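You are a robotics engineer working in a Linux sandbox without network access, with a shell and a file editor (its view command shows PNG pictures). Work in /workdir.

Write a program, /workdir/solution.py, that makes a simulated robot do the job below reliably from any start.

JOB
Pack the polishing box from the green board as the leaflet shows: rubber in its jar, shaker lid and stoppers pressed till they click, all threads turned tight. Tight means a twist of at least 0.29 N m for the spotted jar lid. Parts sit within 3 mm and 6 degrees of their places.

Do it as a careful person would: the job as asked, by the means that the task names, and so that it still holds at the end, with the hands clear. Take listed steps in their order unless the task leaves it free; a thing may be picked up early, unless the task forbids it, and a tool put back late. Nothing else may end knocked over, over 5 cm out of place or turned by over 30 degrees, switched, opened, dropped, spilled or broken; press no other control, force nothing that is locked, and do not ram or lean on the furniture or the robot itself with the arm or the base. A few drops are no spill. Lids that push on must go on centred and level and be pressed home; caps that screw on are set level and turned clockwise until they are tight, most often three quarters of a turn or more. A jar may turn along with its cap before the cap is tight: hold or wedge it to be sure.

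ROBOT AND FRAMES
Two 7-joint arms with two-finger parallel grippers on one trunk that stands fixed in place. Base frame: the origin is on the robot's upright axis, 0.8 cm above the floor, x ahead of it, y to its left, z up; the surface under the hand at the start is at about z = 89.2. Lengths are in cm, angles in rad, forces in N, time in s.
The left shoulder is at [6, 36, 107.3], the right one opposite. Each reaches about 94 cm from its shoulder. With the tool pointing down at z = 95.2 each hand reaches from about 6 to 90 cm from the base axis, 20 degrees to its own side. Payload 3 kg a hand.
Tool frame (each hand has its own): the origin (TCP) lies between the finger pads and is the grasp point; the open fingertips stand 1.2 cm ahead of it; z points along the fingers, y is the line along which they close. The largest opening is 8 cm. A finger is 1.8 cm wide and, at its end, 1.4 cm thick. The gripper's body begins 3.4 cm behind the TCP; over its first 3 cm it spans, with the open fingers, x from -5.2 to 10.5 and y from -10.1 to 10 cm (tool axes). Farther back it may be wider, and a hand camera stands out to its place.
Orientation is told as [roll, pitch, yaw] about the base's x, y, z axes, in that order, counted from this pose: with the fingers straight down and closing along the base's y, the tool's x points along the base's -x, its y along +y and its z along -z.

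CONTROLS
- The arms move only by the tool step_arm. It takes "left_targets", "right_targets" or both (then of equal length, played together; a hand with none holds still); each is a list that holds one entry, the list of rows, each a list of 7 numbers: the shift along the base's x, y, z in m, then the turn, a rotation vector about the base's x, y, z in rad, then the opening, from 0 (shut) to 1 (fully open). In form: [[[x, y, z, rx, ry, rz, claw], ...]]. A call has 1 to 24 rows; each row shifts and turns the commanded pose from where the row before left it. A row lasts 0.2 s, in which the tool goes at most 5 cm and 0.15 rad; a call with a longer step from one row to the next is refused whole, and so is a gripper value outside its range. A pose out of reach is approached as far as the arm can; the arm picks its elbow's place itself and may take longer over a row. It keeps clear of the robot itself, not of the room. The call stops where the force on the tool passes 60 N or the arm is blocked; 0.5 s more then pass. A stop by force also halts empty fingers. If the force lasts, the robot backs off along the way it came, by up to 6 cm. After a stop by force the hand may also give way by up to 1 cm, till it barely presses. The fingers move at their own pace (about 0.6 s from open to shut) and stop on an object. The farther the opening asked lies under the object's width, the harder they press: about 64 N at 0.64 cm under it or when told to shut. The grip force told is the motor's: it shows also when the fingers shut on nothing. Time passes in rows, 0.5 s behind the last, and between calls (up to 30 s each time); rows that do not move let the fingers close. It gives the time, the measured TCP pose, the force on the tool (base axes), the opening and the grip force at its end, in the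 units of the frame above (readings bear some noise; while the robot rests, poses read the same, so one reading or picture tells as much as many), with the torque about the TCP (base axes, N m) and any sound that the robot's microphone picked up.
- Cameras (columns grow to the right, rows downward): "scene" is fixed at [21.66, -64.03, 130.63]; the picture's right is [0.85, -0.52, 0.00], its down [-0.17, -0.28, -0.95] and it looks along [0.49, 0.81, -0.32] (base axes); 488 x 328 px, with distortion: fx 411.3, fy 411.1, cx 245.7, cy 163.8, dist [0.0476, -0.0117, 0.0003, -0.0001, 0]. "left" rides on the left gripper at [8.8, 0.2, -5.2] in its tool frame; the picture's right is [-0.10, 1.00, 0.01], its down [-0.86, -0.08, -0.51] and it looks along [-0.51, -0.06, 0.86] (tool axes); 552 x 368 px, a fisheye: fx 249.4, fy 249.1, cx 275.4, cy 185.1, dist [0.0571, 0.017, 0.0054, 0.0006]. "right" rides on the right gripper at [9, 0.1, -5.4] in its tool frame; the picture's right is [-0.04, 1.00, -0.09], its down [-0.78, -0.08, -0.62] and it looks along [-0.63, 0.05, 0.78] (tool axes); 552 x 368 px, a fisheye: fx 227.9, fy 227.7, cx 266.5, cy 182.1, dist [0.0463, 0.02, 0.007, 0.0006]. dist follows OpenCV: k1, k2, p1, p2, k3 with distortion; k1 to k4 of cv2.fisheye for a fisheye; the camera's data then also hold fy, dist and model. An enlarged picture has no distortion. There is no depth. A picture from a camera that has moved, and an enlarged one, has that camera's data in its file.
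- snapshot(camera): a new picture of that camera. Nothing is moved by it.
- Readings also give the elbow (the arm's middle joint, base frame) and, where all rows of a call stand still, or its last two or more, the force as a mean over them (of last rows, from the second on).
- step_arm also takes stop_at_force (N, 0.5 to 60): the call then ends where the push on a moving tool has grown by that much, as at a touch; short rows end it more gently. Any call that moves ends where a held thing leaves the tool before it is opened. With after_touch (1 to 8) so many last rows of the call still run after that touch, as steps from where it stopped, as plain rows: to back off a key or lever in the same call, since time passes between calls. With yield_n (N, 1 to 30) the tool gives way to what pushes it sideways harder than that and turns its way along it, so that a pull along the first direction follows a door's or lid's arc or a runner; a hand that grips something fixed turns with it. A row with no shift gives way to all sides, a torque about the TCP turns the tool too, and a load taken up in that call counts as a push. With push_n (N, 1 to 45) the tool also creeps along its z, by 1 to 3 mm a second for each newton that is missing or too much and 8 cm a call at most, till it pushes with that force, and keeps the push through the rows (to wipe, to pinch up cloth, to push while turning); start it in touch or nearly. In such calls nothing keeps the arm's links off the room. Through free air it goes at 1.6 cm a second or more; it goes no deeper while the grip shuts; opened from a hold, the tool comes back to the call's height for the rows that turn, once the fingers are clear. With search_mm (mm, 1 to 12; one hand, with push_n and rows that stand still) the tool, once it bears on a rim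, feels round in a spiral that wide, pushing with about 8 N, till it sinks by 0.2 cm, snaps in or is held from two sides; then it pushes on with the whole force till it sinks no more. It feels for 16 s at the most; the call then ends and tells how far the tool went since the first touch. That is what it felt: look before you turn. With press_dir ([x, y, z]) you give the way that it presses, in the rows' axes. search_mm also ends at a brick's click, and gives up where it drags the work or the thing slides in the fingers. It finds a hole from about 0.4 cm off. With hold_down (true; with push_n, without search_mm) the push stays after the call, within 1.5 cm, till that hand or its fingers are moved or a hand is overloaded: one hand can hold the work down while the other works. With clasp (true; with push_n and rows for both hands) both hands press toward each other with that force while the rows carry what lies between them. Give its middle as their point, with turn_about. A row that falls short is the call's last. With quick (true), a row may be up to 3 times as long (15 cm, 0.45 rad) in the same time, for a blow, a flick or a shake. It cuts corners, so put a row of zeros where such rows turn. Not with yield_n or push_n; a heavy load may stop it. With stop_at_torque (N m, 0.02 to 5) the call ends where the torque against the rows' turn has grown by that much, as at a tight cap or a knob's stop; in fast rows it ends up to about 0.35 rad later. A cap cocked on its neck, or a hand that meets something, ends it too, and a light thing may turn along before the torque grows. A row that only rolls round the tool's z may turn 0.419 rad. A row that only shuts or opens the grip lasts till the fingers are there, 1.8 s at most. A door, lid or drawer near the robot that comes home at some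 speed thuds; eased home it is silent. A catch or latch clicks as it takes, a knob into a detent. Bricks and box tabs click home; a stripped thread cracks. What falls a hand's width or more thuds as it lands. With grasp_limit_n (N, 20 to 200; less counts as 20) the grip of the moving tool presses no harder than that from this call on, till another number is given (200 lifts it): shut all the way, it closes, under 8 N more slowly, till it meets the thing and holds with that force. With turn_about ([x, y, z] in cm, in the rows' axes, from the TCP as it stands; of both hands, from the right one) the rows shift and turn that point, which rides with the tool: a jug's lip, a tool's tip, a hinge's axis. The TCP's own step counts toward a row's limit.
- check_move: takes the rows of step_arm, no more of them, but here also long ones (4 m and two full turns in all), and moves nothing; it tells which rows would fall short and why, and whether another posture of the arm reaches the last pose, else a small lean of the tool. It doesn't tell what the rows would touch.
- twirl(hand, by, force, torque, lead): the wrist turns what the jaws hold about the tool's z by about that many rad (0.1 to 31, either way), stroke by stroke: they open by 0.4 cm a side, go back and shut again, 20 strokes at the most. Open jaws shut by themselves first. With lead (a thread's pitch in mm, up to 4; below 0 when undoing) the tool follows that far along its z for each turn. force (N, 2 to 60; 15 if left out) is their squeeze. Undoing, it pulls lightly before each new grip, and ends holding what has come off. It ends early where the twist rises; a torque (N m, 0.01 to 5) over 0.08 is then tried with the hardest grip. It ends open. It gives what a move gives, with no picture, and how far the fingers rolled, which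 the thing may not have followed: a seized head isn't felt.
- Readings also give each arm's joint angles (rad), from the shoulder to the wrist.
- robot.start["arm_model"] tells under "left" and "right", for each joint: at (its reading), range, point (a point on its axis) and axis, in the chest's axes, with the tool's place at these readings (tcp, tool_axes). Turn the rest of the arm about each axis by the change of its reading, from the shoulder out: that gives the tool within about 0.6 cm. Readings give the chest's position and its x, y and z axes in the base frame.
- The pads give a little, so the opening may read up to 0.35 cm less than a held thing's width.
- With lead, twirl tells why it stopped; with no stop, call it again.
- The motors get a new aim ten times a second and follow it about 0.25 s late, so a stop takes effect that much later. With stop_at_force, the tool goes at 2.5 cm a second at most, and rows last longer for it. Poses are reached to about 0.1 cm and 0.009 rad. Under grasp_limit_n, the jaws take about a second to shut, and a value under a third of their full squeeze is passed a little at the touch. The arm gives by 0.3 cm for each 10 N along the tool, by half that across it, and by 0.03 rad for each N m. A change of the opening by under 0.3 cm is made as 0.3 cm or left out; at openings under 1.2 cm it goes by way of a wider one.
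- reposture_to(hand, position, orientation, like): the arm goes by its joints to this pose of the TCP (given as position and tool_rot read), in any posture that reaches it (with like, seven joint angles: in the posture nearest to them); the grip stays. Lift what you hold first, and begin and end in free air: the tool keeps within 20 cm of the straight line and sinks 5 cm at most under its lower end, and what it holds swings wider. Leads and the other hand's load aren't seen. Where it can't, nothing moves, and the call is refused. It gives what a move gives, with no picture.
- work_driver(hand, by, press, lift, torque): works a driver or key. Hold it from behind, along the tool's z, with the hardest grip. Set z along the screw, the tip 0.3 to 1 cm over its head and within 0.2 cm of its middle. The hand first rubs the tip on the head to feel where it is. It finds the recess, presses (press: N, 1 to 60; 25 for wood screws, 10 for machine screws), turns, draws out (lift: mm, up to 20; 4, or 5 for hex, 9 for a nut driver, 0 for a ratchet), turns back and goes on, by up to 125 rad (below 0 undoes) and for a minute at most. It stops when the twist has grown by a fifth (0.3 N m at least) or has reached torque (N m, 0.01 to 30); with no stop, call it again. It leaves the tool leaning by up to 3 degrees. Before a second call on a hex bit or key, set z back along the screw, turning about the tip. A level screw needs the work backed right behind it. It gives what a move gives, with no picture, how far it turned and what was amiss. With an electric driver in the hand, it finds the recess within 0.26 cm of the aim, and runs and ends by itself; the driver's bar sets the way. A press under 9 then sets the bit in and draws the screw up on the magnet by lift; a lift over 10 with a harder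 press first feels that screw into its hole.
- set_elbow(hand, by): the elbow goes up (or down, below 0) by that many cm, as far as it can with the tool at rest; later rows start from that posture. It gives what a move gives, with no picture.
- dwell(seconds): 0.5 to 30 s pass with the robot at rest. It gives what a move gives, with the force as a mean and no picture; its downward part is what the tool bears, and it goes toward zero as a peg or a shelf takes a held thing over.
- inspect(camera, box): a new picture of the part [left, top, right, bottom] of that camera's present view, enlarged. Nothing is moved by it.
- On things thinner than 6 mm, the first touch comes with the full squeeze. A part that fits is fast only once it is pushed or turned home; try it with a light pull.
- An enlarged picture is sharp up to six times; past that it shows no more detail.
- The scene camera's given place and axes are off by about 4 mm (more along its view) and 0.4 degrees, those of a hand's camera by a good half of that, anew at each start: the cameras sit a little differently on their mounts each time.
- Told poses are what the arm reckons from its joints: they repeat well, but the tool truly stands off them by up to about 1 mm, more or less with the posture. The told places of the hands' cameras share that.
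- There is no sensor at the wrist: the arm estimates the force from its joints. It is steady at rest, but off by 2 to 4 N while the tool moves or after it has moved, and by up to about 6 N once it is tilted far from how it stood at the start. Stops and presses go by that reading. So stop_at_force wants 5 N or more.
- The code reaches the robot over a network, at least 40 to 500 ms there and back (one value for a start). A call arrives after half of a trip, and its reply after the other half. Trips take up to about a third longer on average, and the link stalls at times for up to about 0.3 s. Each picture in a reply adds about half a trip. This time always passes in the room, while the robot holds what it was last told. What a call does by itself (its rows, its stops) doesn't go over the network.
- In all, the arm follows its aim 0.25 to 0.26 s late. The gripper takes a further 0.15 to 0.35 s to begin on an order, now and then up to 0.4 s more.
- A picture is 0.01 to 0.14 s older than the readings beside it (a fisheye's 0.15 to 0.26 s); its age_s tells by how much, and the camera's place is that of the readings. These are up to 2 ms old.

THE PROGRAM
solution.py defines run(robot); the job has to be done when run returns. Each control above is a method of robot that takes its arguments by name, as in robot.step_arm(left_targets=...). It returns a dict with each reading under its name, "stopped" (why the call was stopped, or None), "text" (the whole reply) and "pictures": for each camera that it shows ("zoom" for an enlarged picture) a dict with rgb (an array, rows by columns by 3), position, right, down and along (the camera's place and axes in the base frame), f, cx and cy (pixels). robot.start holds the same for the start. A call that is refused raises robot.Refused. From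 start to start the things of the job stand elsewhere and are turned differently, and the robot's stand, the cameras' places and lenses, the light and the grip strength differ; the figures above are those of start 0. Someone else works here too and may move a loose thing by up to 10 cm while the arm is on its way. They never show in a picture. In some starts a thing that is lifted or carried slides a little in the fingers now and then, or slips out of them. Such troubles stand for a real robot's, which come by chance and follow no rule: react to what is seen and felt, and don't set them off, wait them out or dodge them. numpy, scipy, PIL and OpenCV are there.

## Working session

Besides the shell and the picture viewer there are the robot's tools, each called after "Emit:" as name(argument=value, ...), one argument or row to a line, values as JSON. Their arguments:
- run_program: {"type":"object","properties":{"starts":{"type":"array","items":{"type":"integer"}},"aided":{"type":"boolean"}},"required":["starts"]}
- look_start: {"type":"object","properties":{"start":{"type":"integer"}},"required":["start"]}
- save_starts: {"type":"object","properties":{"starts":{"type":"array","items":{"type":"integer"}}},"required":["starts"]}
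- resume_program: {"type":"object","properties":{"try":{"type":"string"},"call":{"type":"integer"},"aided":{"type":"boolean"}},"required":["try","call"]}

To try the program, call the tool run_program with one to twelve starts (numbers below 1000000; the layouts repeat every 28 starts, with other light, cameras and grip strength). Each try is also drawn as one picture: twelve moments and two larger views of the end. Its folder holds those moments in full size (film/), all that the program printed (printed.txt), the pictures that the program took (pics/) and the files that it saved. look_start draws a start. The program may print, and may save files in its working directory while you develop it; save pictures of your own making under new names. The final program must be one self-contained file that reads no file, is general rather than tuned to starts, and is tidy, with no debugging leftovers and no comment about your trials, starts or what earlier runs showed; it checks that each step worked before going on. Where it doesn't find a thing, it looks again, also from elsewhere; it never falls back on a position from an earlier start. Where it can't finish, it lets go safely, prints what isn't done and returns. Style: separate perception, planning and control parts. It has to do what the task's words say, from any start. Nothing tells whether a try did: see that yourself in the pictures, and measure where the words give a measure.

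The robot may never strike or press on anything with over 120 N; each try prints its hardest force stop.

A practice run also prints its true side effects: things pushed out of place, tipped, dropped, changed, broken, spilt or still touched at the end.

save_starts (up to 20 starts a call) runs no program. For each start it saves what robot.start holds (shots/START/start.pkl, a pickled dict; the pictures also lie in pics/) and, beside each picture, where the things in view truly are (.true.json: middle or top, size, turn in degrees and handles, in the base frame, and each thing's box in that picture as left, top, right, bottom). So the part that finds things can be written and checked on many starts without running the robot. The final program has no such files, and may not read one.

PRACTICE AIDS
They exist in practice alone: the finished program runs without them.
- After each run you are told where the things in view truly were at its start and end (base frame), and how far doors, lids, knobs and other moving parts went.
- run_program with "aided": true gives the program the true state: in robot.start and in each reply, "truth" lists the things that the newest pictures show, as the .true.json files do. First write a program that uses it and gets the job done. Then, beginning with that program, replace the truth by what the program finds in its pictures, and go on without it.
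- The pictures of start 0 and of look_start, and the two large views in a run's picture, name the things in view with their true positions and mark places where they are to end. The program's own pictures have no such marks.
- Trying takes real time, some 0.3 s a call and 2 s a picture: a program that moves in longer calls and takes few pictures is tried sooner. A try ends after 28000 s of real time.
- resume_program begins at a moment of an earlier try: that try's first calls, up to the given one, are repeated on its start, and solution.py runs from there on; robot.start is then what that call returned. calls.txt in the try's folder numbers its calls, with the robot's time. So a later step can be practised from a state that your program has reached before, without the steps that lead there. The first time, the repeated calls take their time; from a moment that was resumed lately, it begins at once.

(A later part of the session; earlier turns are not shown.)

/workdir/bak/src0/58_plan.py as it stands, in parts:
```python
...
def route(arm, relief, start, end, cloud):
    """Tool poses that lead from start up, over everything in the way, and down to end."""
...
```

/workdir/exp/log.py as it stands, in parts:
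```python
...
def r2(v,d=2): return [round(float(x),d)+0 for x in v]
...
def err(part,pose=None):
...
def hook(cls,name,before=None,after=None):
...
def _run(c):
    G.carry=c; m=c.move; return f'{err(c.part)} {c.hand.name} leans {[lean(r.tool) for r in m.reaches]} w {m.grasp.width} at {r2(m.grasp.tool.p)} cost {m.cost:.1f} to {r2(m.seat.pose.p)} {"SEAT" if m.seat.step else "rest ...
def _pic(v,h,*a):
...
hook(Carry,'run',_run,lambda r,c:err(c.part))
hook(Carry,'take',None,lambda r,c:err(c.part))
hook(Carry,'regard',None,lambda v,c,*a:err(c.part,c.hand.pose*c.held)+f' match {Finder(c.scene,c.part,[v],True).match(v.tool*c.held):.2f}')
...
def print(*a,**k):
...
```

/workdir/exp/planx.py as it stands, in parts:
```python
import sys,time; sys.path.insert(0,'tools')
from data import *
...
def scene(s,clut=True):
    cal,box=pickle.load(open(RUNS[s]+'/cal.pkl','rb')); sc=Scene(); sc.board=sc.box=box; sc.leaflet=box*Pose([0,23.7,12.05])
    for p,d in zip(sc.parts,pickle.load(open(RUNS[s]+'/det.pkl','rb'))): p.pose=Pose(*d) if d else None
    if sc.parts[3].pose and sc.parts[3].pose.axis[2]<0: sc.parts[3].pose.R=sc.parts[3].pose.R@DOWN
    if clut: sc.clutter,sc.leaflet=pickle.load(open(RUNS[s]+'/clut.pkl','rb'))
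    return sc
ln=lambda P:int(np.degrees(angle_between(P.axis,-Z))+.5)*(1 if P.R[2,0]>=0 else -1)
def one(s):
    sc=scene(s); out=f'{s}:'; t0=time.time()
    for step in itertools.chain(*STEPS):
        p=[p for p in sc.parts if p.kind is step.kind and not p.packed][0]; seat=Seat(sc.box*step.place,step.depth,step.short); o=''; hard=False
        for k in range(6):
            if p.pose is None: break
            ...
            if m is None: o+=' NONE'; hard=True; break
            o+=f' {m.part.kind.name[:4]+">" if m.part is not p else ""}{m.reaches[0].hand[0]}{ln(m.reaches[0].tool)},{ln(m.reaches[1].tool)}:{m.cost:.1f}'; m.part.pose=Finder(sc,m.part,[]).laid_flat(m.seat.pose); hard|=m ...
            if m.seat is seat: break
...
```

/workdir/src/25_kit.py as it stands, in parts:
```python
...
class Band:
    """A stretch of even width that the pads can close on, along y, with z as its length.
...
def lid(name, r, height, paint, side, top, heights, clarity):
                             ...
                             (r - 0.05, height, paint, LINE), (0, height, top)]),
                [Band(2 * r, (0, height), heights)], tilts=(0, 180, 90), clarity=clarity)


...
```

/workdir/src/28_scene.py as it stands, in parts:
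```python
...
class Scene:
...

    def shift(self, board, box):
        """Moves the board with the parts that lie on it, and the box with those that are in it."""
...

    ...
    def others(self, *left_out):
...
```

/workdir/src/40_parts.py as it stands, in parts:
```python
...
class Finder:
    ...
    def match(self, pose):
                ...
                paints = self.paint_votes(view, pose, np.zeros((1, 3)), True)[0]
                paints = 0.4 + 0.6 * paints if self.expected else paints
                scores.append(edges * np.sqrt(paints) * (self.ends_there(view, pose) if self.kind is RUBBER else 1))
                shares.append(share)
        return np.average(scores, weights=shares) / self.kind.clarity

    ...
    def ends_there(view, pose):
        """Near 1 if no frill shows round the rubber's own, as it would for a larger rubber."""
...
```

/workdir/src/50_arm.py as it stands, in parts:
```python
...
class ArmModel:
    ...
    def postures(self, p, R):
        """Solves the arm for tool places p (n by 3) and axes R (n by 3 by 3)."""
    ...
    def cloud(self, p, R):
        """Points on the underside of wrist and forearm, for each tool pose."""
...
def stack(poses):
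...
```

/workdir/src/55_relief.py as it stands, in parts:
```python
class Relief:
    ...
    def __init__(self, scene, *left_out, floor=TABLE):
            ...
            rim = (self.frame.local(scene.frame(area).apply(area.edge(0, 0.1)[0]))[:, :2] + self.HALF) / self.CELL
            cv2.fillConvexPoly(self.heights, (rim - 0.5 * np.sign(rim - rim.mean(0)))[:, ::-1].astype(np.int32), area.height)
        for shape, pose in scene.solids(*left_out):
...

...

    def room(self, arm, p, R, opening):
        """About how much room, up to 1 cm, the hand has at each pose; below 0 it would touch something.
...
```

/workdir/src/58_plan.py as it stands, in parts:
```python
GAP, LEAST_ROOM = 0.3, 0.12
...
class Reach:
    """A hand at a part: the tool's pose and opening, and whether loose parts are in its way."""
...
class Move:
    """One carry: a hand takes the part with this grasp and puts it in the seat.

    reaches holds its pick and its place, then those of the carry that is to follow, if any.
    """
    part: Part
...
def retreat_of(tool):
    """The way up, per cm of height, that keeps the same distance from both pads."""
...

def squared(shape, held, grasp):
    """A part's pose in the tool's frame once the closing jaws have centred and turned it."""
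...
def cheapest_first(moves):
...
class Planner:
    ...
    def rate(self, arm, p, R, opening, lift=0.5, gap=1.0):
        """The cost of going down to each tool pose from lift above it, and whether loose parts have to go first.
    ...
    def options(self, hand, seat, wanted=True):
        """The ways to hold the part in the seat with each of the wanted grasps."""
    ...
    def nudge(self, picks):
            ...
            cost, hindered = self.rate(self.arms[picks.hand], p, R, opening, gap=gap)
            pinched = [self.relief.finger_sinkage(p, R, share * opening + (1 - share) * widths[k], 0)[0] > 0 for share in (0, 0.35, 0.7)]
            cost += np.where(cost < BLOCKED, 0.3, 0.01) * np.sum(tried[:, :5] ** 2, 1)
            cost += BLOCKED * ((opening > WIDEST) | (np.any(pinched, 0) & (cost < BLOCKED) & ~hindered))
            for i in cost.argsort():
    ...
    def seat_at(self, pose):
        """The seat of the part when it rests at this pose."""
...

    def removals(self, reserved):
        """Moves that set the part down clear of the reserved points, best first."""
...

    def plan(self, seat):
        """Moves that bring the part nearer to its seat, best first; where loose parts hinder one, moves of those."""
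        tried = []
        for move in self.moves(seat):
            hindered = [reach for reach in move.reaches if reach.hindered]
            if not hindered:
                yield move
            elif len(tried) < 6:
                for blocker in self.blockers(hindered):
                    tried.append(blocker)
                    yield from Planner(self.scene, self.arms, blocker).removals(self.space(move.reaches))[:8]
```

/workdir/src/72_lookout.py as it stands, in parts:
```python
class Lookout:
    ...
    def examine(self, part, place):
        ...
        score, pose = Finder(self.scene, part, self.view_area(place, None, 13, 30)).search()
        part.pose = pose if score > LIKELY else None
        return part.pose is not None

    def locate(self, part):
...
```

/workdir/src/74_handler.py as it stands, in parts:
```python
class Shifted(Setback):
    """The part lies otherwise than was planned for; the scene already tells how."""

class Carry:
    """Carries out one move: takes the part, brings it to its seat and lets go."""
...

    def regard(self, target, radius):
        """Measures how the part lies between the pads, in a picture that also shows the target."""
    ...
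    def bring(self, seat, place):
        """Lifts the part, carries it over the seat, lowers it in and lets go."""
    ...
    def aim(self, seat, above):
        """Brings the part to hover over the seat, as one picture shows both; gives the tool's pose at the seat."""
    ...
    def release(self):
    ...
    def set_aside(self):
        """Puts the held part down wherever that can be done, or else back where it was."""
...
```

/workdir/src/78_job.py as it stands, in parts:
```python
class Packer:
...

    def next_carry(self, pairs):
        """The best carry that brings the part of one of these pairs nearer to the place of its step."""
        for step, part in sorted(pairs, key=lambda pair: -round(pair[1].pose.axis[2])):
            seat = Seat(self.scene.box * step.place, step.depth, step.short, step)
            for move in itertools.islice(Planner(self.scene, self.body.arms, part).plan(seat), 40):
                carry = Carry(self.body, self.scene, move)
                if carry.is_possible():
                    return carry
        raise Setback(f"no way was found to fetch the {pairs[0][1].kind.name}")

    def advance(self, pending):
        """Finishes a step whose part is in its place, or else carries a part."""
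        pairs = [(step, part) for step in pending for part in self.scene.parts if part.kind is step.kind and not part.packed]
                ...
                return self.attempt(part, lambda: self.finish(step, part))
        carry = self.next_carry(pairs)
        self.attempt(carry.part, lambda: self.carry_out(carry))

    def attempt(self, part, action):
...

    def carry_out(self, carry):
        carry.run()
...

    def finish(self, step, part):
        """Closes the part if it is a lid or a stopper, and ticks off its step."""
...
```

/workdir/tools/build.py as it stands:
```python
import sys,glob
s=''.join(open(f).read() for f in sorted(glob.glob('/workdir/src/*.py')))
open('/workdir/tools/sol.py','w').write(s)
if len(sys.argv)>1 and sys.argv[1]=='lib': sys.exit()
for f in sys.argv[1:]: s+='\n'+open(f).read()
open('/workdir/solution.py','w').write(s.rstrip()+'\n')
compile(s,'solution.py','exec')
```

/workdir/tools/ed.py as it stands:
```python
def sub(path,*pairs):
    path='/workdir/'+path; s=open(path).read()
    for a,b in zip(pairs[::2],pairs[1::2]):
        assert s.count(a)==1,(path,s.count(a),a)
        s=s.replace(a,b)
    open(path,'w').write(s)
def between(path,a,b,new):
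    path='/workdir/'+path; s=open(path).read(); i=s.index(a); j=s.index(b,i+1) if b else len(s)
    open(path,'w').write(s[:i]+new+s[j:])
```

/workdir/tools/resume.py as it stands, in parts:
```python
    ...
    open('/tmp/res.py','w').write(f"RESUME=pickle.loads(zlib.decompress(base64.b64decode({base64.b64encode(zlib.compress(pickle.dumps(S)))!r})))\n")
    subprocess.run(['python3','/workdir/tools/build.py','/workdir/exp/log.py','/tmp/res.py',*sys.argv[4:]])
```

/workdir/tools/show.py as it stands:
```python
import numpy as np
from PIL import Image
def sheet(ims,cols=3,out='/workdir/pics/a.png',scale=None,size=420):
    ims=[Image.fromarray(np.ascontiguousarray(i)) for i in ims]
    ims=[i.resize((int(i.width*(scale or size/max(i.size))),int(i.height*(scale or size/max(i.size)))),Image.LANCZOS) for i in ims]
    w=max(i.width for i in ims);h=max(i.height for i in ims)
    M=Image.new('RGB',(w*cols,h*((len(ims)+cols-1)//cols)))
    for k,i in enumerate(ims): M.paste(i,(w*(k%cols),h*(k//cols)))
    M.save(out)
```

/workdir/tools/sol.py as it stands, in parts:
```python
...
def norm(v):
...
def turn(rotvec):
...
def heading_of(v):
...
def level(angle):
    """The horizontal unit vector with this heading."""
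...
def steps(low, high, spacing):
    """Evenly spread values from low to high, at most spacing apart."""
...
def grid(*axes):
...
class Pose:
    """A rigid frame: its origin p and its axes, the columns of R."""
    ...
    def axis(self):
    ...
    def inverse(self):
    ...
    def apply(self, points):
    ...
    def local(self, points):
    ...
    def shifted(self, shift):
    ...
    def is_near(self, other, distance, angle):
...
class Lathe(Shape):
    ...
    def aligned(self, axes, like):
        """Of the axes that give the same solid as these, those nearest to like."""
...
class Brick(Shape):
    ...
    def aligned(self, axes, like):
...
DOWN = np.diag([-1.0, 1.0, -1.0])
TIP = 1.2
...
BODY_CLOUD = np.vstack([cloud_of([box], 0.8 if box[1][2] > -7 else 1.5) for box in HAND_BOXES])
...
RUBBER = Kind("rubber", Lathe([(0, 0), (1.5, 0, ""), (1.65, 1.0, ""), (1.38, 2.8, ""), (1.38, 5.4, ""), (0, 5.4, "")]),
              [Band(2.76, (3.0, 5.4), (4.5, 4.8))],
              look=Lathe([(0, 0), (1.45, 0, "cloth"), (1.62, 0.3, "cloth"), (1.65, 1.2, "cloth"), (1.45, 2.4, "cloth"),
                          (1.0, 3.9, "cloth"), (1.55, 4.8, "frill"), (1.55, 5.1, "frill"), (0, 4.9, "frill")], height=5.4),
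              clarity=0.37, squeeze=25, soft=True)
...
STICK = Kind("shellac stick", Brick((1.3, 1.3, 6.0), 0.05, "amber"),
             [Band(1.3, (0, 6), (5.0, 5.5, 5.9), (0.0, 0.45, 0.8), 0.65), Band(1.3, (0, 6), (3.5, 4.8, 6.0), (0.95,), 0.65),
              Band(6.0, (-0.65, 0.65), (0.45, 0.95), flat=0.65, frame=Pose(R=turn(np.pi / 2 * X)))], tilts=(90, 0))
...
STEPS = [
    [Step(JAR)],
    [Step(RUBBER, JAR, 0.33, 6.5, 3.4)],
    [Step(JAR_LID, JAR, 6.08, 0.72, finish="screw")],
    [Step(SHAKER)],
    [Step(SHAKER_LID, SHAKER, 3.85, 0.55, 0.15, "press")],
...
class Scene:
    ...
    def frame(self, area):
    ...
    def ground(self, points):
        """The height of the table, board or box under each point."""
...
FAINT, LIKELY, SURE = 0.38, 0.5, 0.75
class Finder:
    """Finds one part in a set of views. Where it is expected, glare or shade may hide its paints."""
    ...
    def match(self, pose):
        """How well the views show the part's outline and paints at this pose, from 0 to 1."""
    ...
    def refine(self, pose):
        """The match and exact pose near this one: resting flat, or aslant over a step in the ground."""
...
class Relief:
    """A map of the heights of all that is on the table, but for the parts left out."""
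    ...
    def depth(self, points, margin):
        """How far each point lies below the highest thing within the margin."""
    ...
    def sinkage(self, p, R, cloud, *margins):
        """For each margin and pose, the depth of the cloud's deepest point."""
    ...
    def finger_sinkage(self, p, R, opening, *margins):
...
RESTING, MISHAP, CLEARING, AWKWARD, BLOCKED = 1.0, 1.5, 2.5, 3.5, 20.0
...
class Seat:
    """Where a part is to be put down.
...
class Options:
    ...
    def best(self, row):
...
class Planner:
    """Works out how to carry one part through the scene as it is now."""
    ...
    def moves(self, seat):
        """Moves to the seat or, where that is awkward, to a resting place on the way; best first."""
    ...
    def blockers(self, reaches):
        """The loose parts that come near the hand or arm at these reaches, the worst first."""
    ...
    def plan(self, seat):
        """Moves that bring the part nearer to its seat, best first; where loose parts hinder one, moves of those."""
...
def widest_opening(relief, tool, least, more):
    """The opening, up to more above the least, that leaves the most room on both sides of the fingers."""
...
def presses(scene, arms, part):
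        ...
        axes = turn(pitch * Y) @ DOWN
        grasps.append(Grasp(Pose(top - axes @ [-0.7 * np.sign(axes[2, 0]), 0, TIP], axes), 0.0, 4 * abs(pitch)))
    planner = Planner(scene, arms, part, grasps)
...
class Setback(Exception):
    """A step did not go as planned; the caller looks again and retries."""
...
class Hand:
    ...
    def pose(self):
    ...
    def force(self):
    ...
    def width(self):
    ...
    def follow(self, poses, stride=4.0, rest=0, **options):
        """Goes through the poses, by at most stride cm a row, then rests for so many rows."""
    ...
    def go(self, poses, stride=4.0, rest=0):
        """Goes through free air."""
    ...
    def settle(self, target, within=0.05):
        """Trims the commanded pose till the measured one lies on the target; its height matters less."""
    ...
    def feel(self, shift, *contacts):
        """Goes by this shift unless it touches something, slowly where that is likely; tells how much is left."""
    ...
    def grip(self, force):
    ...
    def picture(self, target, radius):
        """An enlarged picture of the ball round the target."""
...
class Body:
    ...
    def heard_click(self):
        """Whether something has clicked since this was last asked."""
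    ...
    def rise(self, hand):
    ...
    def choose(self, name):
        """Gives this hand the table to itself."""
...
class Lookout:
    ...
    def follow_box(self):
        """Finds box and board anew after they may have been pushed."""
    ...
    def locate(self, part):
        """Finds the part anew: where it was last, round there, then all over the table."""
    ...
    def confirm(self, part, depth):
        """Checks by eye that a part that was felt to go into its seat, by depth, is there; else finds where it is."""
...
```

View /workdir/pics/a.png

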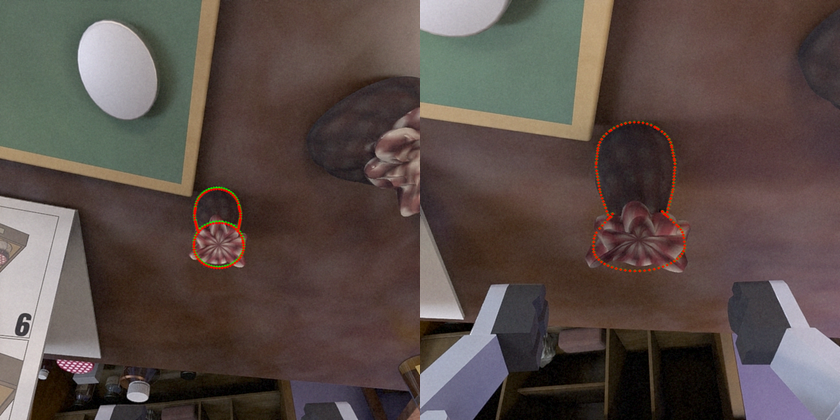

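```bash
cd /workdir && ./py - <<'E'
from ed import *
sub('src/40_parts.py','''                paints = 0.4 + 0.6 * paints if self.expected else paints
                scores.append(edges * np.sqrt(paints) * (self.ends_there(view, pose) if self.kind is RUBBER else 1))
''','''                if self.expected:
                    paints = 0.4 + 0.6 * paints
                elif self.kind is RUBBER:
                    edges *= self.ends_there(view, pose)
                scores.append(edges * np.sqrt(paints))
''')
E
./py tools/build.py lib; cat tools/data.py | head -30; cat > exp/why.py <<'E'
sys_argv=__import__('sys').argv; A=sys_argv[1:]; del sys_argv[1:]
import sys; sys.path.insert(0,'exp')
from planx import *
from show import sheet
np.set_printoptions(precision=2,suppress=True,linewidth=200)
ims=[]
for a in A:
    s,name=a.split(':'); sc=scene(int(s)); p=[p for p in sc.parts if p.kind.name.endswith(name)][0]; pl=Planner(sc,ARMS,p); print(a,p.pose.p,'board',sc.board.local(p.pose.p),sc.board.R.T@p.pose.axis,[round(norm(p.pose.p-x.shoulder),1) for x in ARMS.values()])
    for o in pl.picks:
        arm=ARMS[o.hand]; best={}
        for i in o.cost.argsort(None)[:3000]:
            at=np.unravel_index(i,o.cost.shape); T=Pose(o.p[at],o.R[at]); k=round(ln(T)/15)
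            if k in best or o.cost[at]>27 or len(best)>4: continue
            best[k]=1; S=stack([T]); r=pl.cleared; po=arm.postures(*S)
            print('  ',o.hand,ln(T),f'cost {o.cost[at]:.1f} spare {po.spare[0]:.1f} fing',r.finger_sinkage(*S,o.opening[at],.125)[0],'body',r.sinkage(*S,BODY_CLOUD,0,.5)[:,0],'link',[round(r.depth(arm.cloud(*S),m).max(),1) for m in (0,1)])
    h=pl.relief.heights; im=cv2.applyColorMap((255*((h+1.2)/15).clip(0,1)**.5).astype(np.uint8),cv2.COLORMAP_TURBO)[...,::-1].copy()
    c=((sc.board.local(p.pose.apply(p.kind.shape.skin))[:,:2]+Relief.HALF)/Relief.CELL).astype(int); im[c[:,0],c[:,1]]=255; m=c.mean(0).astype(int)
    ims.append(cv2.resize(im[m[0]-140:m[0]+140,m[1]-140:m[1]+140].transpose(1,0,2)[::-1],(420,420),interpolation=0))
sheet(ims,cols=min(4,len(ims)))
E
./py exp/why.py 1:stick "15:shaker lid" "16:jar lid" 26:rubber
```

```text
import sys,pickle,glob,re
sys.path.insert(0,'/workdir/tools')
from sol import *
from show import sheet
RUNS={int(re.search(r'start(\d+)',d)[1]):d for d in sorted(glob.glob('/workdir/runs/01[234]_start*'))}
def mkview(d):
    v=View(d,d['hand'],Pose(*d['tool']),d['opening']); v.tag=d['tag']; return v
def truths(S):
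    T={}
    for s in S:
        for t in s['truth']: T[(t['name'],tuple(np.round(t['centre']) if 'stopper' in t['name'] else ()))]=t
    return list(T.values())
def load(s):
    S=pickle.load(open(RUNS[s]+'/shots.pkl','rb')); T=truths(S); V=[mkview(d) for d in S]
    try: cal,box=pickle.load(open(RUNS[s]+'/cal.pkl','rb'))
    except FileNotFoundError:
        b=[t for t in T if 'box' in t['name']][0]
        z=np.mean([t['centre'][2]-h for t in T for n,h in (('box',2.5),('board',.7),('stick',.65)) if n in t['name']])
        box=Pose([*b['centre'][:2],z],turn(np.radians(b['yaw'])*Z)); cal={}
        for h in HANDS: cal[h],box=calibrate([v for v in V if v.tag=='box' and v.hand==h],box)
        pickle.dump((cal,box),open(RUNS[s]+'/cal.pkl','wb'))
    for v in V: v.pose=v.told*cal[v.hand]
    return V,box,T
def ortho(v,box,x0,x1,y0,y1,z,res):
    xs,ys=np.arange(x0,x1,res),np.arange(y1,y0,-res)
    P=np.stack([*np.meshgrid(xs,ys),np.full((len(ys),len(xs)),z)],-1)
    return sample(v.rgb,v.project(box.apply(P)))
NAMES={'stone polish bottle':'polish','stone spirit bottle':'spirit','stone oil bottle':'oil','small rubber jar':'jar','small polishing rubber':'rubber','pumice shaker':'shaker','short polish brush':'brush','shellac stick':'stick','small cork block':'block','cork stopper':'stopper','spotted jar lid':'jar lid','shaker lid':'shaker lid'}
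1:stick [ 51.49 -14.54  90.85] board [17.42 -5.47  0.64] [-0.98 -0.18 -0.  ] [np.float64(69.9), np.float64(52.9)]
   left 8 cost 3.4 spare 14.6 fing [-0.55] body [-0.68 -0.62] link [np.float64(-18.4), np.float64(-17.7)]
   left -10 cost 3.7 spare 10.6 fing [-0.2] body [-1.93 -1.59] link [np.float64(-17.1), np.float64(-15.3)]
   left -5 cost 3.8 spare 15.6 fing [-0.47] body [-2.9  -0.69] link [np.float64(-17.8), np.float64(-14.4)]
   left 28 cost 4.0 spare 8.0 fing [-0.25] body [-2.11 -2.06] link [np.float64(-15.8), np.float64(-15.8)]
   left 68 cost 22.2 spare 19.9 fing [0.8] body [6.56 6.56] link [np.float64(-7.4), np.float64(-5.8)]
   right -7 cost 3.5 spare 31.6 fing [-0.57] body [-0.65 -0.6 ] link [np.float64(-17.1), np.float64(-15.9)]
   right -8 cost 3.7 spare 31.8 fing [-0.4] body [-1.49 -0.5 ] link [np.float64(-17.4), np.float64(-15.6)]
   right 10 cost 3.7 spare 30.2 fing [-0.24] body [-3.88 -3.88] link [np.float64(-18.5), np.float64(-17.1)]
   right -24 cost 4.3 spare 33.0 fing [-0.22] body [-1.81 -1.81] link [np.float64(-15.0), np.float64(-15.0)]
   right 25 cost 6.1 spare 33.4 fing [-0.09] body [-2.83 -2.72] link [np.float64(-16.6), np.float64(-15.2)]
15:shaker lid [98.64 38.6  90.32] board [-30.34  16.84  -0.66] [-0. -0.  1.] [np.float64(94.2), np.float64(120.1)]
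   left 45 cost 21.3 spare -0.0 fing [0.2] body [0.43 0.43] link [np.float64(-3.4), np.float64(-0.9)]
   left 54 cost 22.0 spare 0.0 fing [0.45] body [1.62 1.64] link [np.float64(-3.6), np.float64(-2.4)]
   left -50 cost 23.3 spare -0.1 fing [0.06] body [3.75 3.75] link [np.float64(-0.6), np.float64(-0.3)]
   left 68 cost 23.6 spare 0.3 fing [0.36] body [3.99 4.29] link [np.float64(-3.0), np.float64(-0.2)]
   left -57 cost 24.1 spare -0.1 fing [-0.19] body [5.12 5.12] link [np.float64(-0.2), np.float64(0.0)]
16:jar lid [90.43 -1.36 91.56] board [-29.77  16.23  -0.52] [-0. -0.  1.] [np.float64(93.7), np.float64(92.6)]
   left 42 cost 21.0 spare -0.0 fing [-0.02] body [-0.07 -0.07] link [np.float64(-5.3), np.float64(-4.6)]
   left 70 cost 22.2 spare 0.6 fing [0.8] body [5.16 5.16] link [np.float64(-2.6), np.float64(-2.6)]
   left 61 cost 22.2 spare 0.6 fing [0.8] body [3.42 3.42] link [np.float64(-3.1), np.float64(-3.1)]
   left -43 cost 22.4 spare 0.1 fing [-0.15] body [2.32 2.32] link [np.float64(-5.9), np.float64(-4.7)]
   left -53 cost 23.6 spare 0.7 fing [-0.18] body [4.29 4.29] link [np.float64(-1.6), np.float64(-1.6)]
   right 41 cost 22.1 spare -0.1 fing [0.26] body [1.34 1.83] link [np.float64(-3.3), np.float64(-1.9)]
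   right 67 cost 22.2 spare 0.2 fing [0.8] body [16.86 17.66] link [np.float64(1.6), np.float64(3.3)]
   right -63 cost 22.2 spare 0.0 fing [0.8] body [17.2 17.9] link [np.float64(-0.8), np.float64(1.6)]
   right -39 cost 22.7 spare -0.1 fing [-0.19] body [2.8 2.8] link [np.float64(-4.3), np.float64(-3.0)]
   right 68 cost 23.8 spare 0.8 fing [-0.26] body [4.64 4.64] link [np.float64(6.0), np.float64(6.0)]
26:rubber [85.83 37.7  91.97] board [-28.51  16.22   1.49] [-0. -0.  1.] [np.float64(81.3), np.float64(109.7)]
   left 20 cost 22.2 spare 4.1 fing [0.81] body [7.91 9.22] link [np.float64(-11.5), np.float64(-11.5)]
   left -21 cost 22.2 spare 4.9 fing [0.81] body [6.62 8.13] link [np.float64(-11.2), np.float64(-11.2)]
   left -30 cost 22.4 spare 8.0 fing [0.92] body [4.82 5.52] link [np.float64(-8.0), np.float64(-8.0)]
   left -4 cost 22.7 spare 0.2 fing [1.09] body [3.42 8.35] link [np.float64(-17.6), np.float64(-17.0)]
   left 31 cost 22.8 spare 10.3 fing [1.21] body [-1.1  -0.25] link [np.float64(-12.4), np.float64(-12.4)]
```

View /workdir/pics/a.png

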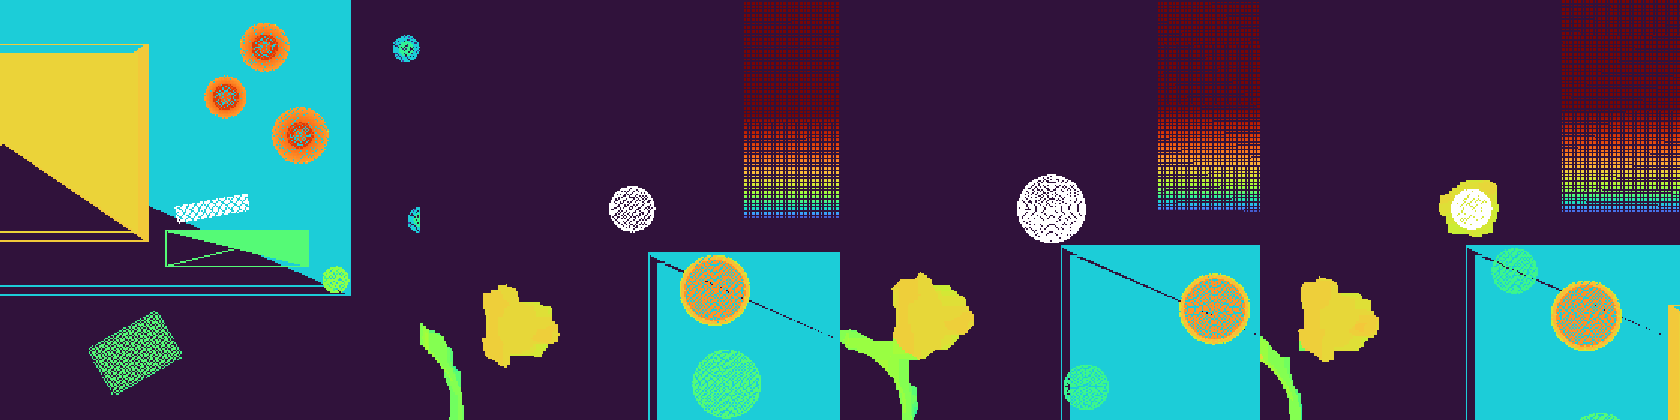

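```bash
cd /workdir && sed -i 's/cv2.fillConvexPoly(self.heights, (rim - 0.5 \* np.sign(rim - rim.mean(0)))\[:, ::-1\].astype(np.int32), area.height)/cv2.fillPoly(self.heights, [(rim - 0.5 * np.sign(rim - rim.mean(0)))[:, ::-1].astype(np.int32)], area.height)/' src/55_relief.py && grep -n fillPoly src/55_relief.py && cat src/45_clutter.py && ls exp && ./py tools/build.py lib
```

```text
18:            cv2.fillPoly(self.heights, [(rim - 0.5 * np.sign(rim - rim.mean(0)))[:, ::-1].astype(np.int32)], area.height)


def find_clutter(scene, views):
    """Points on things that are not of the kit, from views of one area out of several directions."""
    known = np.vstack([pose.apply(shape.skin) for shape, pose in scene.solids()])
    clouds = [raised_points(scene, view, [other for other in views if other is not view], known) for view in views]
    points = np.vstack(clouds)
    points = points[(KDTree(known[::3]).query(points, distance_upper_bound=1.5)[0] > 1.2) & (points[:, 2] > scene.ground(points) + 0.8)]
    support = np.sort([KDTree(cloud).query_ball_point(points, 0.7, return_length=True) for cloud in clouds], 0)
    points = points[support[-2] >= 8]
    return points[KDTree(points).query_ball_point(points, 2.0, return_length=True) >= 110]


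def raised_points(scene, view, others, known):
    """Points above the ground at which the other views show the same pattern as this one."""
    def local_mean(image):
        return cv2.blur(image, (7, 7))

    def pattern(source, warp):
        image = cv2.warpPerspective(np.log(cv2.blur(source.smooth[..., 0], (3, 3)) + 15), warp @ np.diag([2.0, 2.0, 1.0]),
                                    view.size // 2, flags=cv2.INTER_LINEAR | cv2.WARP_INVERSE_MAP)
        return image, local_mean(image), np.sqrt(np.maximum(local_mean(image ** 2) - local_mean(image) ** 2, 0) + 0.03 ** 2)

    image, mean, spread = pattern(view, np.eye(3))
    heights = scene.box.p[2] + steps(TABLE, 16, 0.3)
    corners = grid([-1, 1], [-1, 1]) * 60 + view.size / 2
    agreement = np.ones((len(heights), *image.shape), np.float32)
    for (k, height), other in itertools.product(enumerate(heights), others):
        warp = cv2.getPerspectiveTransform(np.float32(corners), np.float32(other.project(view.cast(corners, height))))
        twin, twin_mean, twin_spread = pattern(other, warp)
        agreement[k] = np.minimum(agreement[k], (local_mean(image * twin) - mean * twin_mean) / (spread * twin_spread))
    explained = view.stencil(known, 0.7) | cv2.dilate(fixed_edges(view, scene), disc(0.5 * view.scale))
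    rows, columns = np.nonzero(agreement.max(0) > np.maximum(agreement[:7].max(0) + 0.1, 0.72))
    free = explained[2 * rows, 2 * columns] == 0
    return view.cast(2 * np.c_[columns, rows], heights[agreement.argmax(0)[rows, columns]])[free]
base.py
cal0.pkl
clut.py
col.pkl
col.py
dbg.py
det.py
e1.py
elb.py
fa.py
fa2.py
h1.py
inh.py
inh2.py
inh3.py
inh4.py
log.py
m1.py
m2.py
m3.py
m4.py
pdbg.py
planx.py
rel.py
rub.py
rub2.py
screwx.py
survey.py
sw.py
t1.py
tk.py
why.py
```

```bash
cd /workdir && ./py - <<'E'
from ed import *
sub('src/28_scene.py','''    def shift(self, board, box):''','''    def place_part(self, part, pose):
        """Notes where a part was found; what was taken for clutter there is that part."""
        part.pose = pose
        self.clutter = self.clutter[KDTree(pose.apply(part.kind.shape.skin)).query(self.clutter)[0] > 1.2]

    def shift(self, board, box):''')
sub('src/72_lookout.py','''        part.pose = pose if score > LIKELY else None
        return part.pose is not None
''','''        part.pose = None
        if score > LIKELY:
            self.scene.place_part(part, pose)
        return score > LIKELY
''')
sub('exp/planx.py',"""'/clut.pkl','rb'))
""","""'/clut.pkl','rb'))
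    for p in sc.others(): sc.place_part(p,p.pose)
""")
E
./py tools/build.py lib; time ./py exp/planx.py | cut -c1-420
```

```text
{'spirit bottle': 164, 'oil bottle': 169, 'polish bottle': 154, 'spotted jar lid': 144, 'cork block': 450, 'shellac stick': 572, 'shaker': 75, 'jar': 66, 'shaker lid': 138, 'brush': 316, 'rubber': 69, 'stopper': 472} 1.2907614707946777
1: |stick oil >r7,8:0.8 poli>r7,8:0.9 stop>l7,8:0.9 NONE |block r-22,68:5.4 l0,0:0.7 |stopper r45,-23:6.7 r30,-60:3.3 |stopper r45,-23:6.5 l-23,68:3.3 45s
2: |stick oil >r7,8:0.8 l7,8:5.7 r45,-45:3.3 29s
3: |stick l0,0:7.5 l45,-45:4.3 |spirit r0,0:4.2 r45,-45:2.1 16s
4: |stick oil >r8,8:0.8 r-7,-8:6.1 r38,-53:3.0 |spirit r31,30:7.2 r-30,60:2.6 |stopper r0,0:5.8 r38,-53:3.3 |stopper l45,-23:6.8 r23,-68:3.1 27s
5: |stick l7,8:7.5 l45,-45:4.0 11s
6: |stick r2,0:7.0 r45,-45:3.8 |block oil >r0,0:0.8 r-15,-15:1.5 15s
7: |stick r0,0:8.9 r53,-37:5.3 |stopper r45,-23:6.7 l-23,68:3.3 26s
8: |stick l0,0:6.0 r45,-45:3.1 10s
9: |shaker lid l30,30:5.0 |stick spir>r7,8:0.8 oil >r7,8:0.8 r7,8:5.3 r45,-45:2.6 |stopper l45,-23:6.7 r45,-45:3.1 |stopper l45,-23:6.7 r45,-45:3.0 29s
10: |stick oil >r0,0:0.8 l0,0:8.1 r53,-38:4.4 |block r-22,68:4.6 l0,0:0.7 18s
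11: |stick cork>l15,15:0.8 spir>r8,8:0.8 r45,-45:4.4 23s
12: |shaker l10,0:5.6 r45,-45:3.3 |shaker lid l37,37:5.4 |stick r-8,-8:5.0 r45,-45:2.5 |spirit r0,0:4.0 r45,-45:1.9 |oil l8,8:3.9 r45,-45:2.0 19s
13: |stick l0,0:7.4 l45,-45:4.5 |block oil >r7,8:0.8 r8,8:0.8 |spirit r0,0:4.0 r45,-45:1.9 19s
14: |stick l-12,-8:6.5 r45,-45:3.3 |spirit r0,0:4.5 r45,-45:2.6 |stopper l45,-23:6.8 l23,-68:3.2 |stopper r45,-23:6.9 r45,-45:3.4 23s
15: |shaker lid NONE |stick spir>r0,0:0.8 poli>r7,8:0.9 r45,-45:4.5 |block r-22,68:4.5 l0,0:0.7 22s
16: |jar lid NONE |stick r0,0:7.0 l45,-45:3.8 |stopper l45,-23:7.0 r45,-45:3.1 15s
17: |stick l0,0:6.3 r45,-45:3.4 |block r-23,68:5.3 l0,0:1.2 11s
18: |stick cork>l0,0:0.7 oil >r7,8:0.8 poli>r7,8:0.8 r45,-45:2.8 |stopper r45,-23:6.6 l23,-68:3.3 38s
19: |stick l0,0:7.1 r45,-45:4.3 |spirit r0,0:4.0 r45,-45:2.0 21s
21: |stick l7,8:8.3 l52,-38:4.5 |stopper l0,0:5.3 l23,-68:3.2 18s
26: |stick r7,8:7.5 r45,-45:3.6 11s
28: |stick r-33,53:5.1 |spirit r-30,60:4.3 l8,8:0.8 24s
real	4m10.480s
user	7m41.771s
sys	0m9.049s
```

```bash
cd /workdir && cat > exp/why2.py <<'E'
import sys; sys.path.insert(0,'exp')
from planx import *
np.set_printoptions(precision=2,suppress=True,linewidth=200)
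sc=scene(1)
for step in itertools.chain(*STEPS):
    p=[p for p in sc.parts if p.kind is step.kind and not p.packed][0]; seat=Seat(sc.box*step.place,step.depth,step.short)
    if step.kind is STICK:
      for k in range(5):
        pl=Planner(sc,ARMS,p); M=pl.moves(seat); print('picks',[(np.sort(o.cost,None)[:3],(o.cost<BLOCKED).sum(),((o.cost<BLOCKED)&~o.hindered).sum()) for o in pl.picks],'moves',len(M))
        for m in M[:3]: print('   ',round(m.cost,1),m.grasp.width,[(ln(r.tool),bool(r.hindered)) for r in m.reaches],[b.kind.name for b in pl.blockers([r for r in m.reaches if r.hindered] or m.reaches)])
        m=next(pl.plan(seat),None)
        if m is None: break
        print(m.part.kind.name,sc.board.local(m.part.pose.p),'->',sc.board.local(m.seat.pose.p)); m.part.pose=m.seat.pose
      break
    p.pose=seat.pose; p.packed=True
E
./py exp/why2.py
```

```text
picks [(array([3.44, 3.46, 3.5 ]), np.int64(20), np.int64(0)), (array([3.56, 3.65, 3.65]), np.int64(25), np.int64(0))] moves 84
    10.1 1.3 [(-1, True), (0, False), (45, False), (-45, False)] ['oil bottle']
    10.2 1.3 [(7, True), (8, False), (45, False), (-45, False)] ['oil bottle']
    10.2 1.3 [(-1, True), (0, False), (45, False), (-45, False)] ['oil bottle']
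oil bottle [18.54  3.81  4.91] -> [-12.  -19.    3.7]
picks [(array([3.68, 3.88, 4.12]), np.int64(5), np.int64(0)), (array([4.35, 4.42, 5.03]), np.int64(5), np.int64(0))] moves 80
    9.1 1.3 [(10, True), (0, False), (45, False), (-45, False)] ['polish bottle']
    9.2 1.3 [(10, True), (0, False), (45, False), (-45, False)] ['polish bottle', 'spirit bottle']
    9.5 1.3 [(10, True), (0, False), (45, False), (-45, False)] ['polish bottle']
polish bottle [24.75  0.61  4.9 ] -> [  1.  -19.    3.7]
picks [(array([20.89, 20.89, 20.89]), np.int64(0), np.int64(0)), (array([ 4.41, 20.89, 20.89]), np.int64(1), np.int64(0))] moves 14
    10.1 1.3 [(-22, True), (-23, False), (45, False), (-45, False)] ['stopper']
    11.4 1.3 [(-22, True), (-23, False), (38, False), (-53, False)] ['stopper']
    11.6 1.3 [(-22, True), (-23, False), (45, False), (-45, False)] ['stopper']
stopper [ 27.71 -11.42   1.11] -> [ 34.  -18.   -0.1]
picks [(array([20.89, 20.89, 20.89]), np.int64(0), np.int64(0)), (array([20.89, 20.89, 20.89]), np.int64(0), np.int64(0))] moves 0
```

```bash
cd /workdir && cat > /tmp/e2.py <<'E'
from ed import *
sub('src/25_kit.py','''                [Band(2 * r, (0, height), heights)], tilts''','''                [Band(2 * r, (0, height), (*heights, *(height - h for h in heights)))], tilts''')
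sub('src/58_plan.py','''    """One carry: a hand takes the part with this grasp and puts it in the seat.

    reaches holds its pick and its place, then those of the carry that is to follow, if any.
''','''    """One carry: a hand takes the part with this grasp and puts it in the seat; with no grasp, it drags it there.

    reaches holds its pick and its place, then those of the carry that is to follow, if any.
''',
'''            pinched = [self.relief.finger_sinkage(p, R, share * opening + (1 - share) * widths[k], 0)[0] > 0 for share in (0, 0.35, 0.7)]
''','''            pinched = np.where(hindered, *(relief.pinches(p, R, opening, widths[k]) for relief in (self.cleared, self.relief)))
''',
'''(np.any(pinched, 0) & (cost < BLOCKED) & ~hindered))''','''(pinched & (cost < BLOCKED)))''',
'''    def removals(self, reserved):''','''    def drags(self):
        """Moves that slide the part under the shut fingertips to where it is easier to take, best first."""
        pose, shape, moves = self.part.pose, self.part.kind.shape, []
        skin = pose.apply(shape.skin[::7])
        top = np.r_[pose.p[:2], skin[:, 2].max()]
        inward = max(shape.radius - 1.2, 0) * (isinstance(shape, Lathe) and pose.axis[2] > 0.9)
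        R = np.array([turn(spin * Z) @ turn(pitch * Y) @ DOWN for spin, pitch in grid(np.arange(24), steps(-5, 5, 1)) * np.pi / 12])
        for heading, length in grid(np.arange(16) * np.pi / 8, (3, 6)):
            way = steps(0, length, 0.75)[:, None] * level(heading)
            swept = skin + way[1:, None]
            if self.relief.depth(swept, 0.125).max() > 0.2 or np.ptp(self.scene.ground(swept)) > 0.05:
                continue
            seat = self.seat_at(pose.shifted(way[-1]))
            pick = min(self.options(hand, seat).cost.min() for hand in self.arms)
            for hand, arm in self.arms.items():
                p = top + inward * level(heading_of(arm.shoulder - top)) - [axes @ fingertip(axes) for axes in R]
                costs, hindered = np.max([self.rate(arm, p + shift, R, np.zeros(len(R))) for shift in way[::2]], 0)
                for i in costs.argsort()[:3]:
                    reaches = [Reach(hand, Pose(p[i] + shift, R[i]), 0.0, hindered[i]) for shift in way[[0, -1]]]
                    moves.append(Move(self.part, None, seat, reaches, costs[i] + pick + 0.05 * length))
        return cheapest_first(move for move in moves if move.cost < BLOCKED)

    def removals(self, reserved):''',
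'''    def plan(self, seat):
        """Moves that bring the part nearer to its seat, best first; where loose parts hinder one, moves of those."""
        tried = []
        for move in self.moves(seat):
''','''    def plan(self, seat):
        """Moves that bring the part nearer to its seat, best first: carries, then drags."""
        yield from itertools.islice(self.unhindered(self.moves(seat)), 30)
        yield from itertools.islice(self.unhindered(self.drags()), 20)

    def unhindered(self, moves):
        """The moves or, where loose parts hinder one, moves that take those away."""
        tried = []
        for move in moves:
''',
'''def squared(shape''','''def fingertip(axes):
    """The point of the shut fingertips, in the tool's frame, that first touches level ground."""
    return np.array([-0.8 * np.sign(round(axes[2, 0], 2)), 0, TIP])


def squared(shape''',
'''axes @ [-0.7 * np.sign(axes[2, 0]), 0, TIP]''','''axes @ fingertip(axes)''')
sub('src/55_relief.py','''    def room(self''','''    def pinches(self, p, R, opening, width):
        """Whether the fingers touch something as they close from this opening to this width."""
        return np.any([self.finger_sinkage(p, R, width + share * (opening - width), 0)[0] > 0 for share in (0, 0.35, 0.7)], 0)

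    def room(self''')
between('src/74_handler.py','class Carry:','    def regard(','''class Handling:
    """One move of one part, as a hand carries it out."""

    def __init__(self, body, scene, move):
        self.body, self.scene, self.move, self.part = body, scene, move, move.part
        self.hand = body.choose(move.reaches[0].hand)
        self.relief = Relief(scene, self.part)
        self.bumped = False

    def is_possible(self):
        """Whether the fingers' ways in and out are free, and the arm itself agrees that it gets to the pick and the place."""
        hand, (pick, place) = self.hand, (reach.tool for reach in self.move.reaches[:2])
        for reach in self.move.reaches[:2]:
            way = [reach.tool.shifted(height * retreat_of(reach.tool)) for height in (0.6, 1.2, 2.0, 3.0)]
            if self.relief.room(hand.model, *stack(way), reach.opening).min() < LEAST_ROOM:
                return False
        up, across, down = self.body.way(hand, pick)
        lift, over, lower = route(hand.model, self.relief, pick, place, self.laden(pick.inverse() * self.part.pose))
        return hand.reaches(up + across, down[-2:] + lift[-1:], over, lower)

    def laden(self, held):
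        return np.vstack([self.hand.cloud, held.apply(self.part.kind.shape.skin[::15])])

    def approach(self, opening):
        """Hovers over the part, having checked on the way how it lies; gives the tool's pose at the part."""
        hand, part, reach = self.hand, self.part, self.move.reaches[0]
        planned, back = part.pose, retreat_of(reach.tool)
        height = planned.apply(part.kind.shape.skin)[:, 2].max() + 2.4 - reach.tool.p[2]
        hand.opening = opening
        up, across, down = self.body.way(hand, reach.tool.shifted(height * back))
        views = []
        for poses, radius in ((up + across, 12), (down, 7)):
            hand.go(poses, rest=2)
            views.append(hand.picture(planned.p, radius))
            score, pose = Finder(self.scene, part, views, True).refine(planned)
            if min(score, 1.5 * Finder(self.scene, part, views[-1:], True).match(pose)) < FAINT or not pose.is_near(planned, 1.5, np.pi):
                raise Setback(f"the {part.kind.name} is not where it was")
        part.pose = Pose(pose.p, part.kind.shape.aligned(pose.R, planned.R))
        tool = part.pose * planned.inverse() * reach.tool
        way = stack([tool.shifted(rise * back) for rise in steps(0, height, 1)])
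        if not part.pose.is_near(planned, 0.8, 0.3) or self.relief.room(hand.model, *way, opening).min() < 0:
            raise Shifted(f"the {part.kind.name} has shifted")
        hand.settle(tool.shifted(height * back), 0.08)
        return tool


class Drag(Handling):
    """Slides the part along, with the shut fingertips on its top."""

    def run(self):
        hand, (start, end) = self.hand, (reach.tool for reach in self.move.reaches)
        gap = norm(self.approach(0.0).p - hand.pose.p)
        self.bumped = hand.feel(-(gap + 0.6) * Z, gap) > 0.15
        if self.bumped:
            hand.follow([hand.aim.shifted(end.p - start.p)], 0.4, push_n=np.clip(hand.force[2] + 8, 5, 14), press_dir=[0, 0, -1])
        hand.follow([hand.aim.shifted(Z)], 0.5)
        self.body.rise(hand)


class Carry(Handling):
    """Takes the part, brings it to its seat and lets go; held is its pose in the tool's frame."""

    held = None

    def run(self):
        self.take()
        self.body.heard_click()
        self.part.carries += 1
        try:
            self.bring(self.move.seat, self.move.reaches[1].tool)
        except Setback:
            self.part.mishaps += (self.move.reaches[1].tool,)
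            if self.holds():
                self.set_aside()
            raise

    def holds(self):
        return self.hand.opening == 0 and -0.6 < self.hand.width - self.move.grasp.width < 0.35

    def take(self):
        hand, part, reach = self.hand, self.part, self.move.reaches[0]
        tool = self.approach(widest_opening(self.relief, reach.tool, reach.opening, 2.4))
        shift = tool.p - hand.pose.p
        if hand.feel(shift, 1.1, norm(shift)) < 0.3:
            self.held = squared(part.kind.shape, hand.pose.inverse() * part.pose, self.move.grasp)
            hand.grip(part.kind.squeeze)
        if not self.holds():
            part.mishaps += (tool,)
            self.release()
            raise Setback(f"the {part.kind.name} was missed")

''')
sub('src/78_job.py','''            for move in itertools.islice(Planner(self.scene, self.body.arms, part).plan(seat), 40):
                carry = Carry(self.body, self.scene, move)
                if carry.is_possible():
                    return carry
''','''            for move in Planner(self.scene, self.body.arms, part).plan(seat):
                handling = (Carry if move.grasp else Drag)(self.body, self.scene, move)
                if handling.is_possible():
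                    return handling
''','def next_carry','def next_handling','"""The best carry that','"""The best move that',
'''        carry = self.next_carry(pairs)
        self.attempt(carry.part, lambda: self.carry_out(carry))
''','''        handling = self.next_handling(pairs)
        self.attempt(handling.part, lambda: self.carry_out(handling))
''','or else carries a part','or else moves a part')
between('src/78_job.py','    def carry_out(','    def finish(','''    def carry_out(self, handling):
        handling.run()
        if handling.bumped:
            self.lookout.follow_box()
        if handling.move.seat.step:
            self.lookout.confirm(handling.part, handling.move.seat.depth)
        else:
            handling.part.pose = handling.move.seat.pose
            self.lookout.locate(handling.part)

''')
sub('exp/log.py',"w {m.grasp.width} at {r2(m.grasp.tool.p)} cost","w {m.grasp.width if m.grasp else \"DRAG\"} at {m.grasp and r2(m.grasp.tool.p)} cost","hook(Carry,'take',","hook(Drag,'run',_run,lambda r,c:err(c.part))\nhook(Carry,'take',")
sub('exp/planx.py','{m.reaches[0].hand[0]}','{"" if m.grasp else "DRAG"+str(np.round(sc.board.R.T@(m.seat.pose.p-m.part.pose.p),1)[:2])}{m.reaches[0].hand[0]}',"    return sc\n","""    if os.environ.get('INV'):
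        for p in sc.others():
            if 'lid' in p.kind.name: p.pose.R=p.pose.R@DOWN
    return sc
""","import sys,time;","import sys,time,os;")
E
./py /tmp/e2.py && ./py tools/build.py lib && ./py exp/planx.py 1 15 16 | cut -c1-330; INV=1 ./py exp/planx.py 3 6 | cut -c1-230
```

```text
{'spirit bottle': 164, 'oil bottle': 169, 'polish bottle': 154, 'spotted jar lid': 144, 'cork block': 450, 'shellac stick': 572, 'shaker': 75, 'jar': 66, 'shaker lid': 138, 'brush': 316, 'rubber': 69, 'stopper': 472} 1.17281103134
3: |jar l8,8:0.9 |rubber l0,0:4.0 |jar lid l27,45:3.3 |shaker l15,15:1.5 |shaker lid l7,8:2.2 |stick l0,0:7.5 l45,-45:4.3 |block r0,0:0.9 |polish r-15,-15:1.0 |spirit r0,0:4.2 r45,-45:2.1 |oil r45,-45:3.5 |stopper l-7,-8:1.6 |stop
6: |jar l22,23:1.3 |rubber l0,0:4.2 |jar lid l0,0:1.4 |shaker l15,15:1.5 |shaker lid l-8,-8:2.6 |stick r2,0:7.0 r45,-45:3.8 |block oil >r0,0:0.8 r-15,-15:1.5 |polish l-30,-30:1.8 |spirit r-30,-30:1.5 |oil l-15,-15:1.0 |stopper l-8Traceback (most recent call last):
  File "/tmp/e2.py", line 3, in <module>
    sub('src/58_plan.py','''    """One carry: a hand takes the part with this grasp and puts it in the seat.
    ~~~^^^^^^^^^^^^^^^^^^^^^^^^^^^^^^^^^^^^^^^^^^^^^^^^^^^^^^^^^^^^^^^^^^^^^^^^^^^^^^^^^^^^^^^^^^^^^^^^^^^^^
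    
    
    ...<51 lines>...
    def squared(shape''',
    ^^^^^^^^^^^^^^^^^^^^^
    '''axes @ [-0.7 * np.sign(axes[2, 0]), 0, TIP]''','''axes @ fingertip(axes)''')
    ^^^^^^^^^^^^^^^^^^^^^^^^^^^^^^^^^^^^^^^^^^^^^^^^^^^^^^^^^^^^^^^^^^^^^^^^^^^^^^^
  File "/workdir/tools/ed.py", line 4, in sub
    assert s.count(a)==1,(path,s.count(a),a)
           ^^^^^^^^^^^^^
AssertionError: ('/workdir/src/58_plan.py', 0, 'axes @ [-0.7 * np.sign(axes[2, 0]), 0, TIP]')
```

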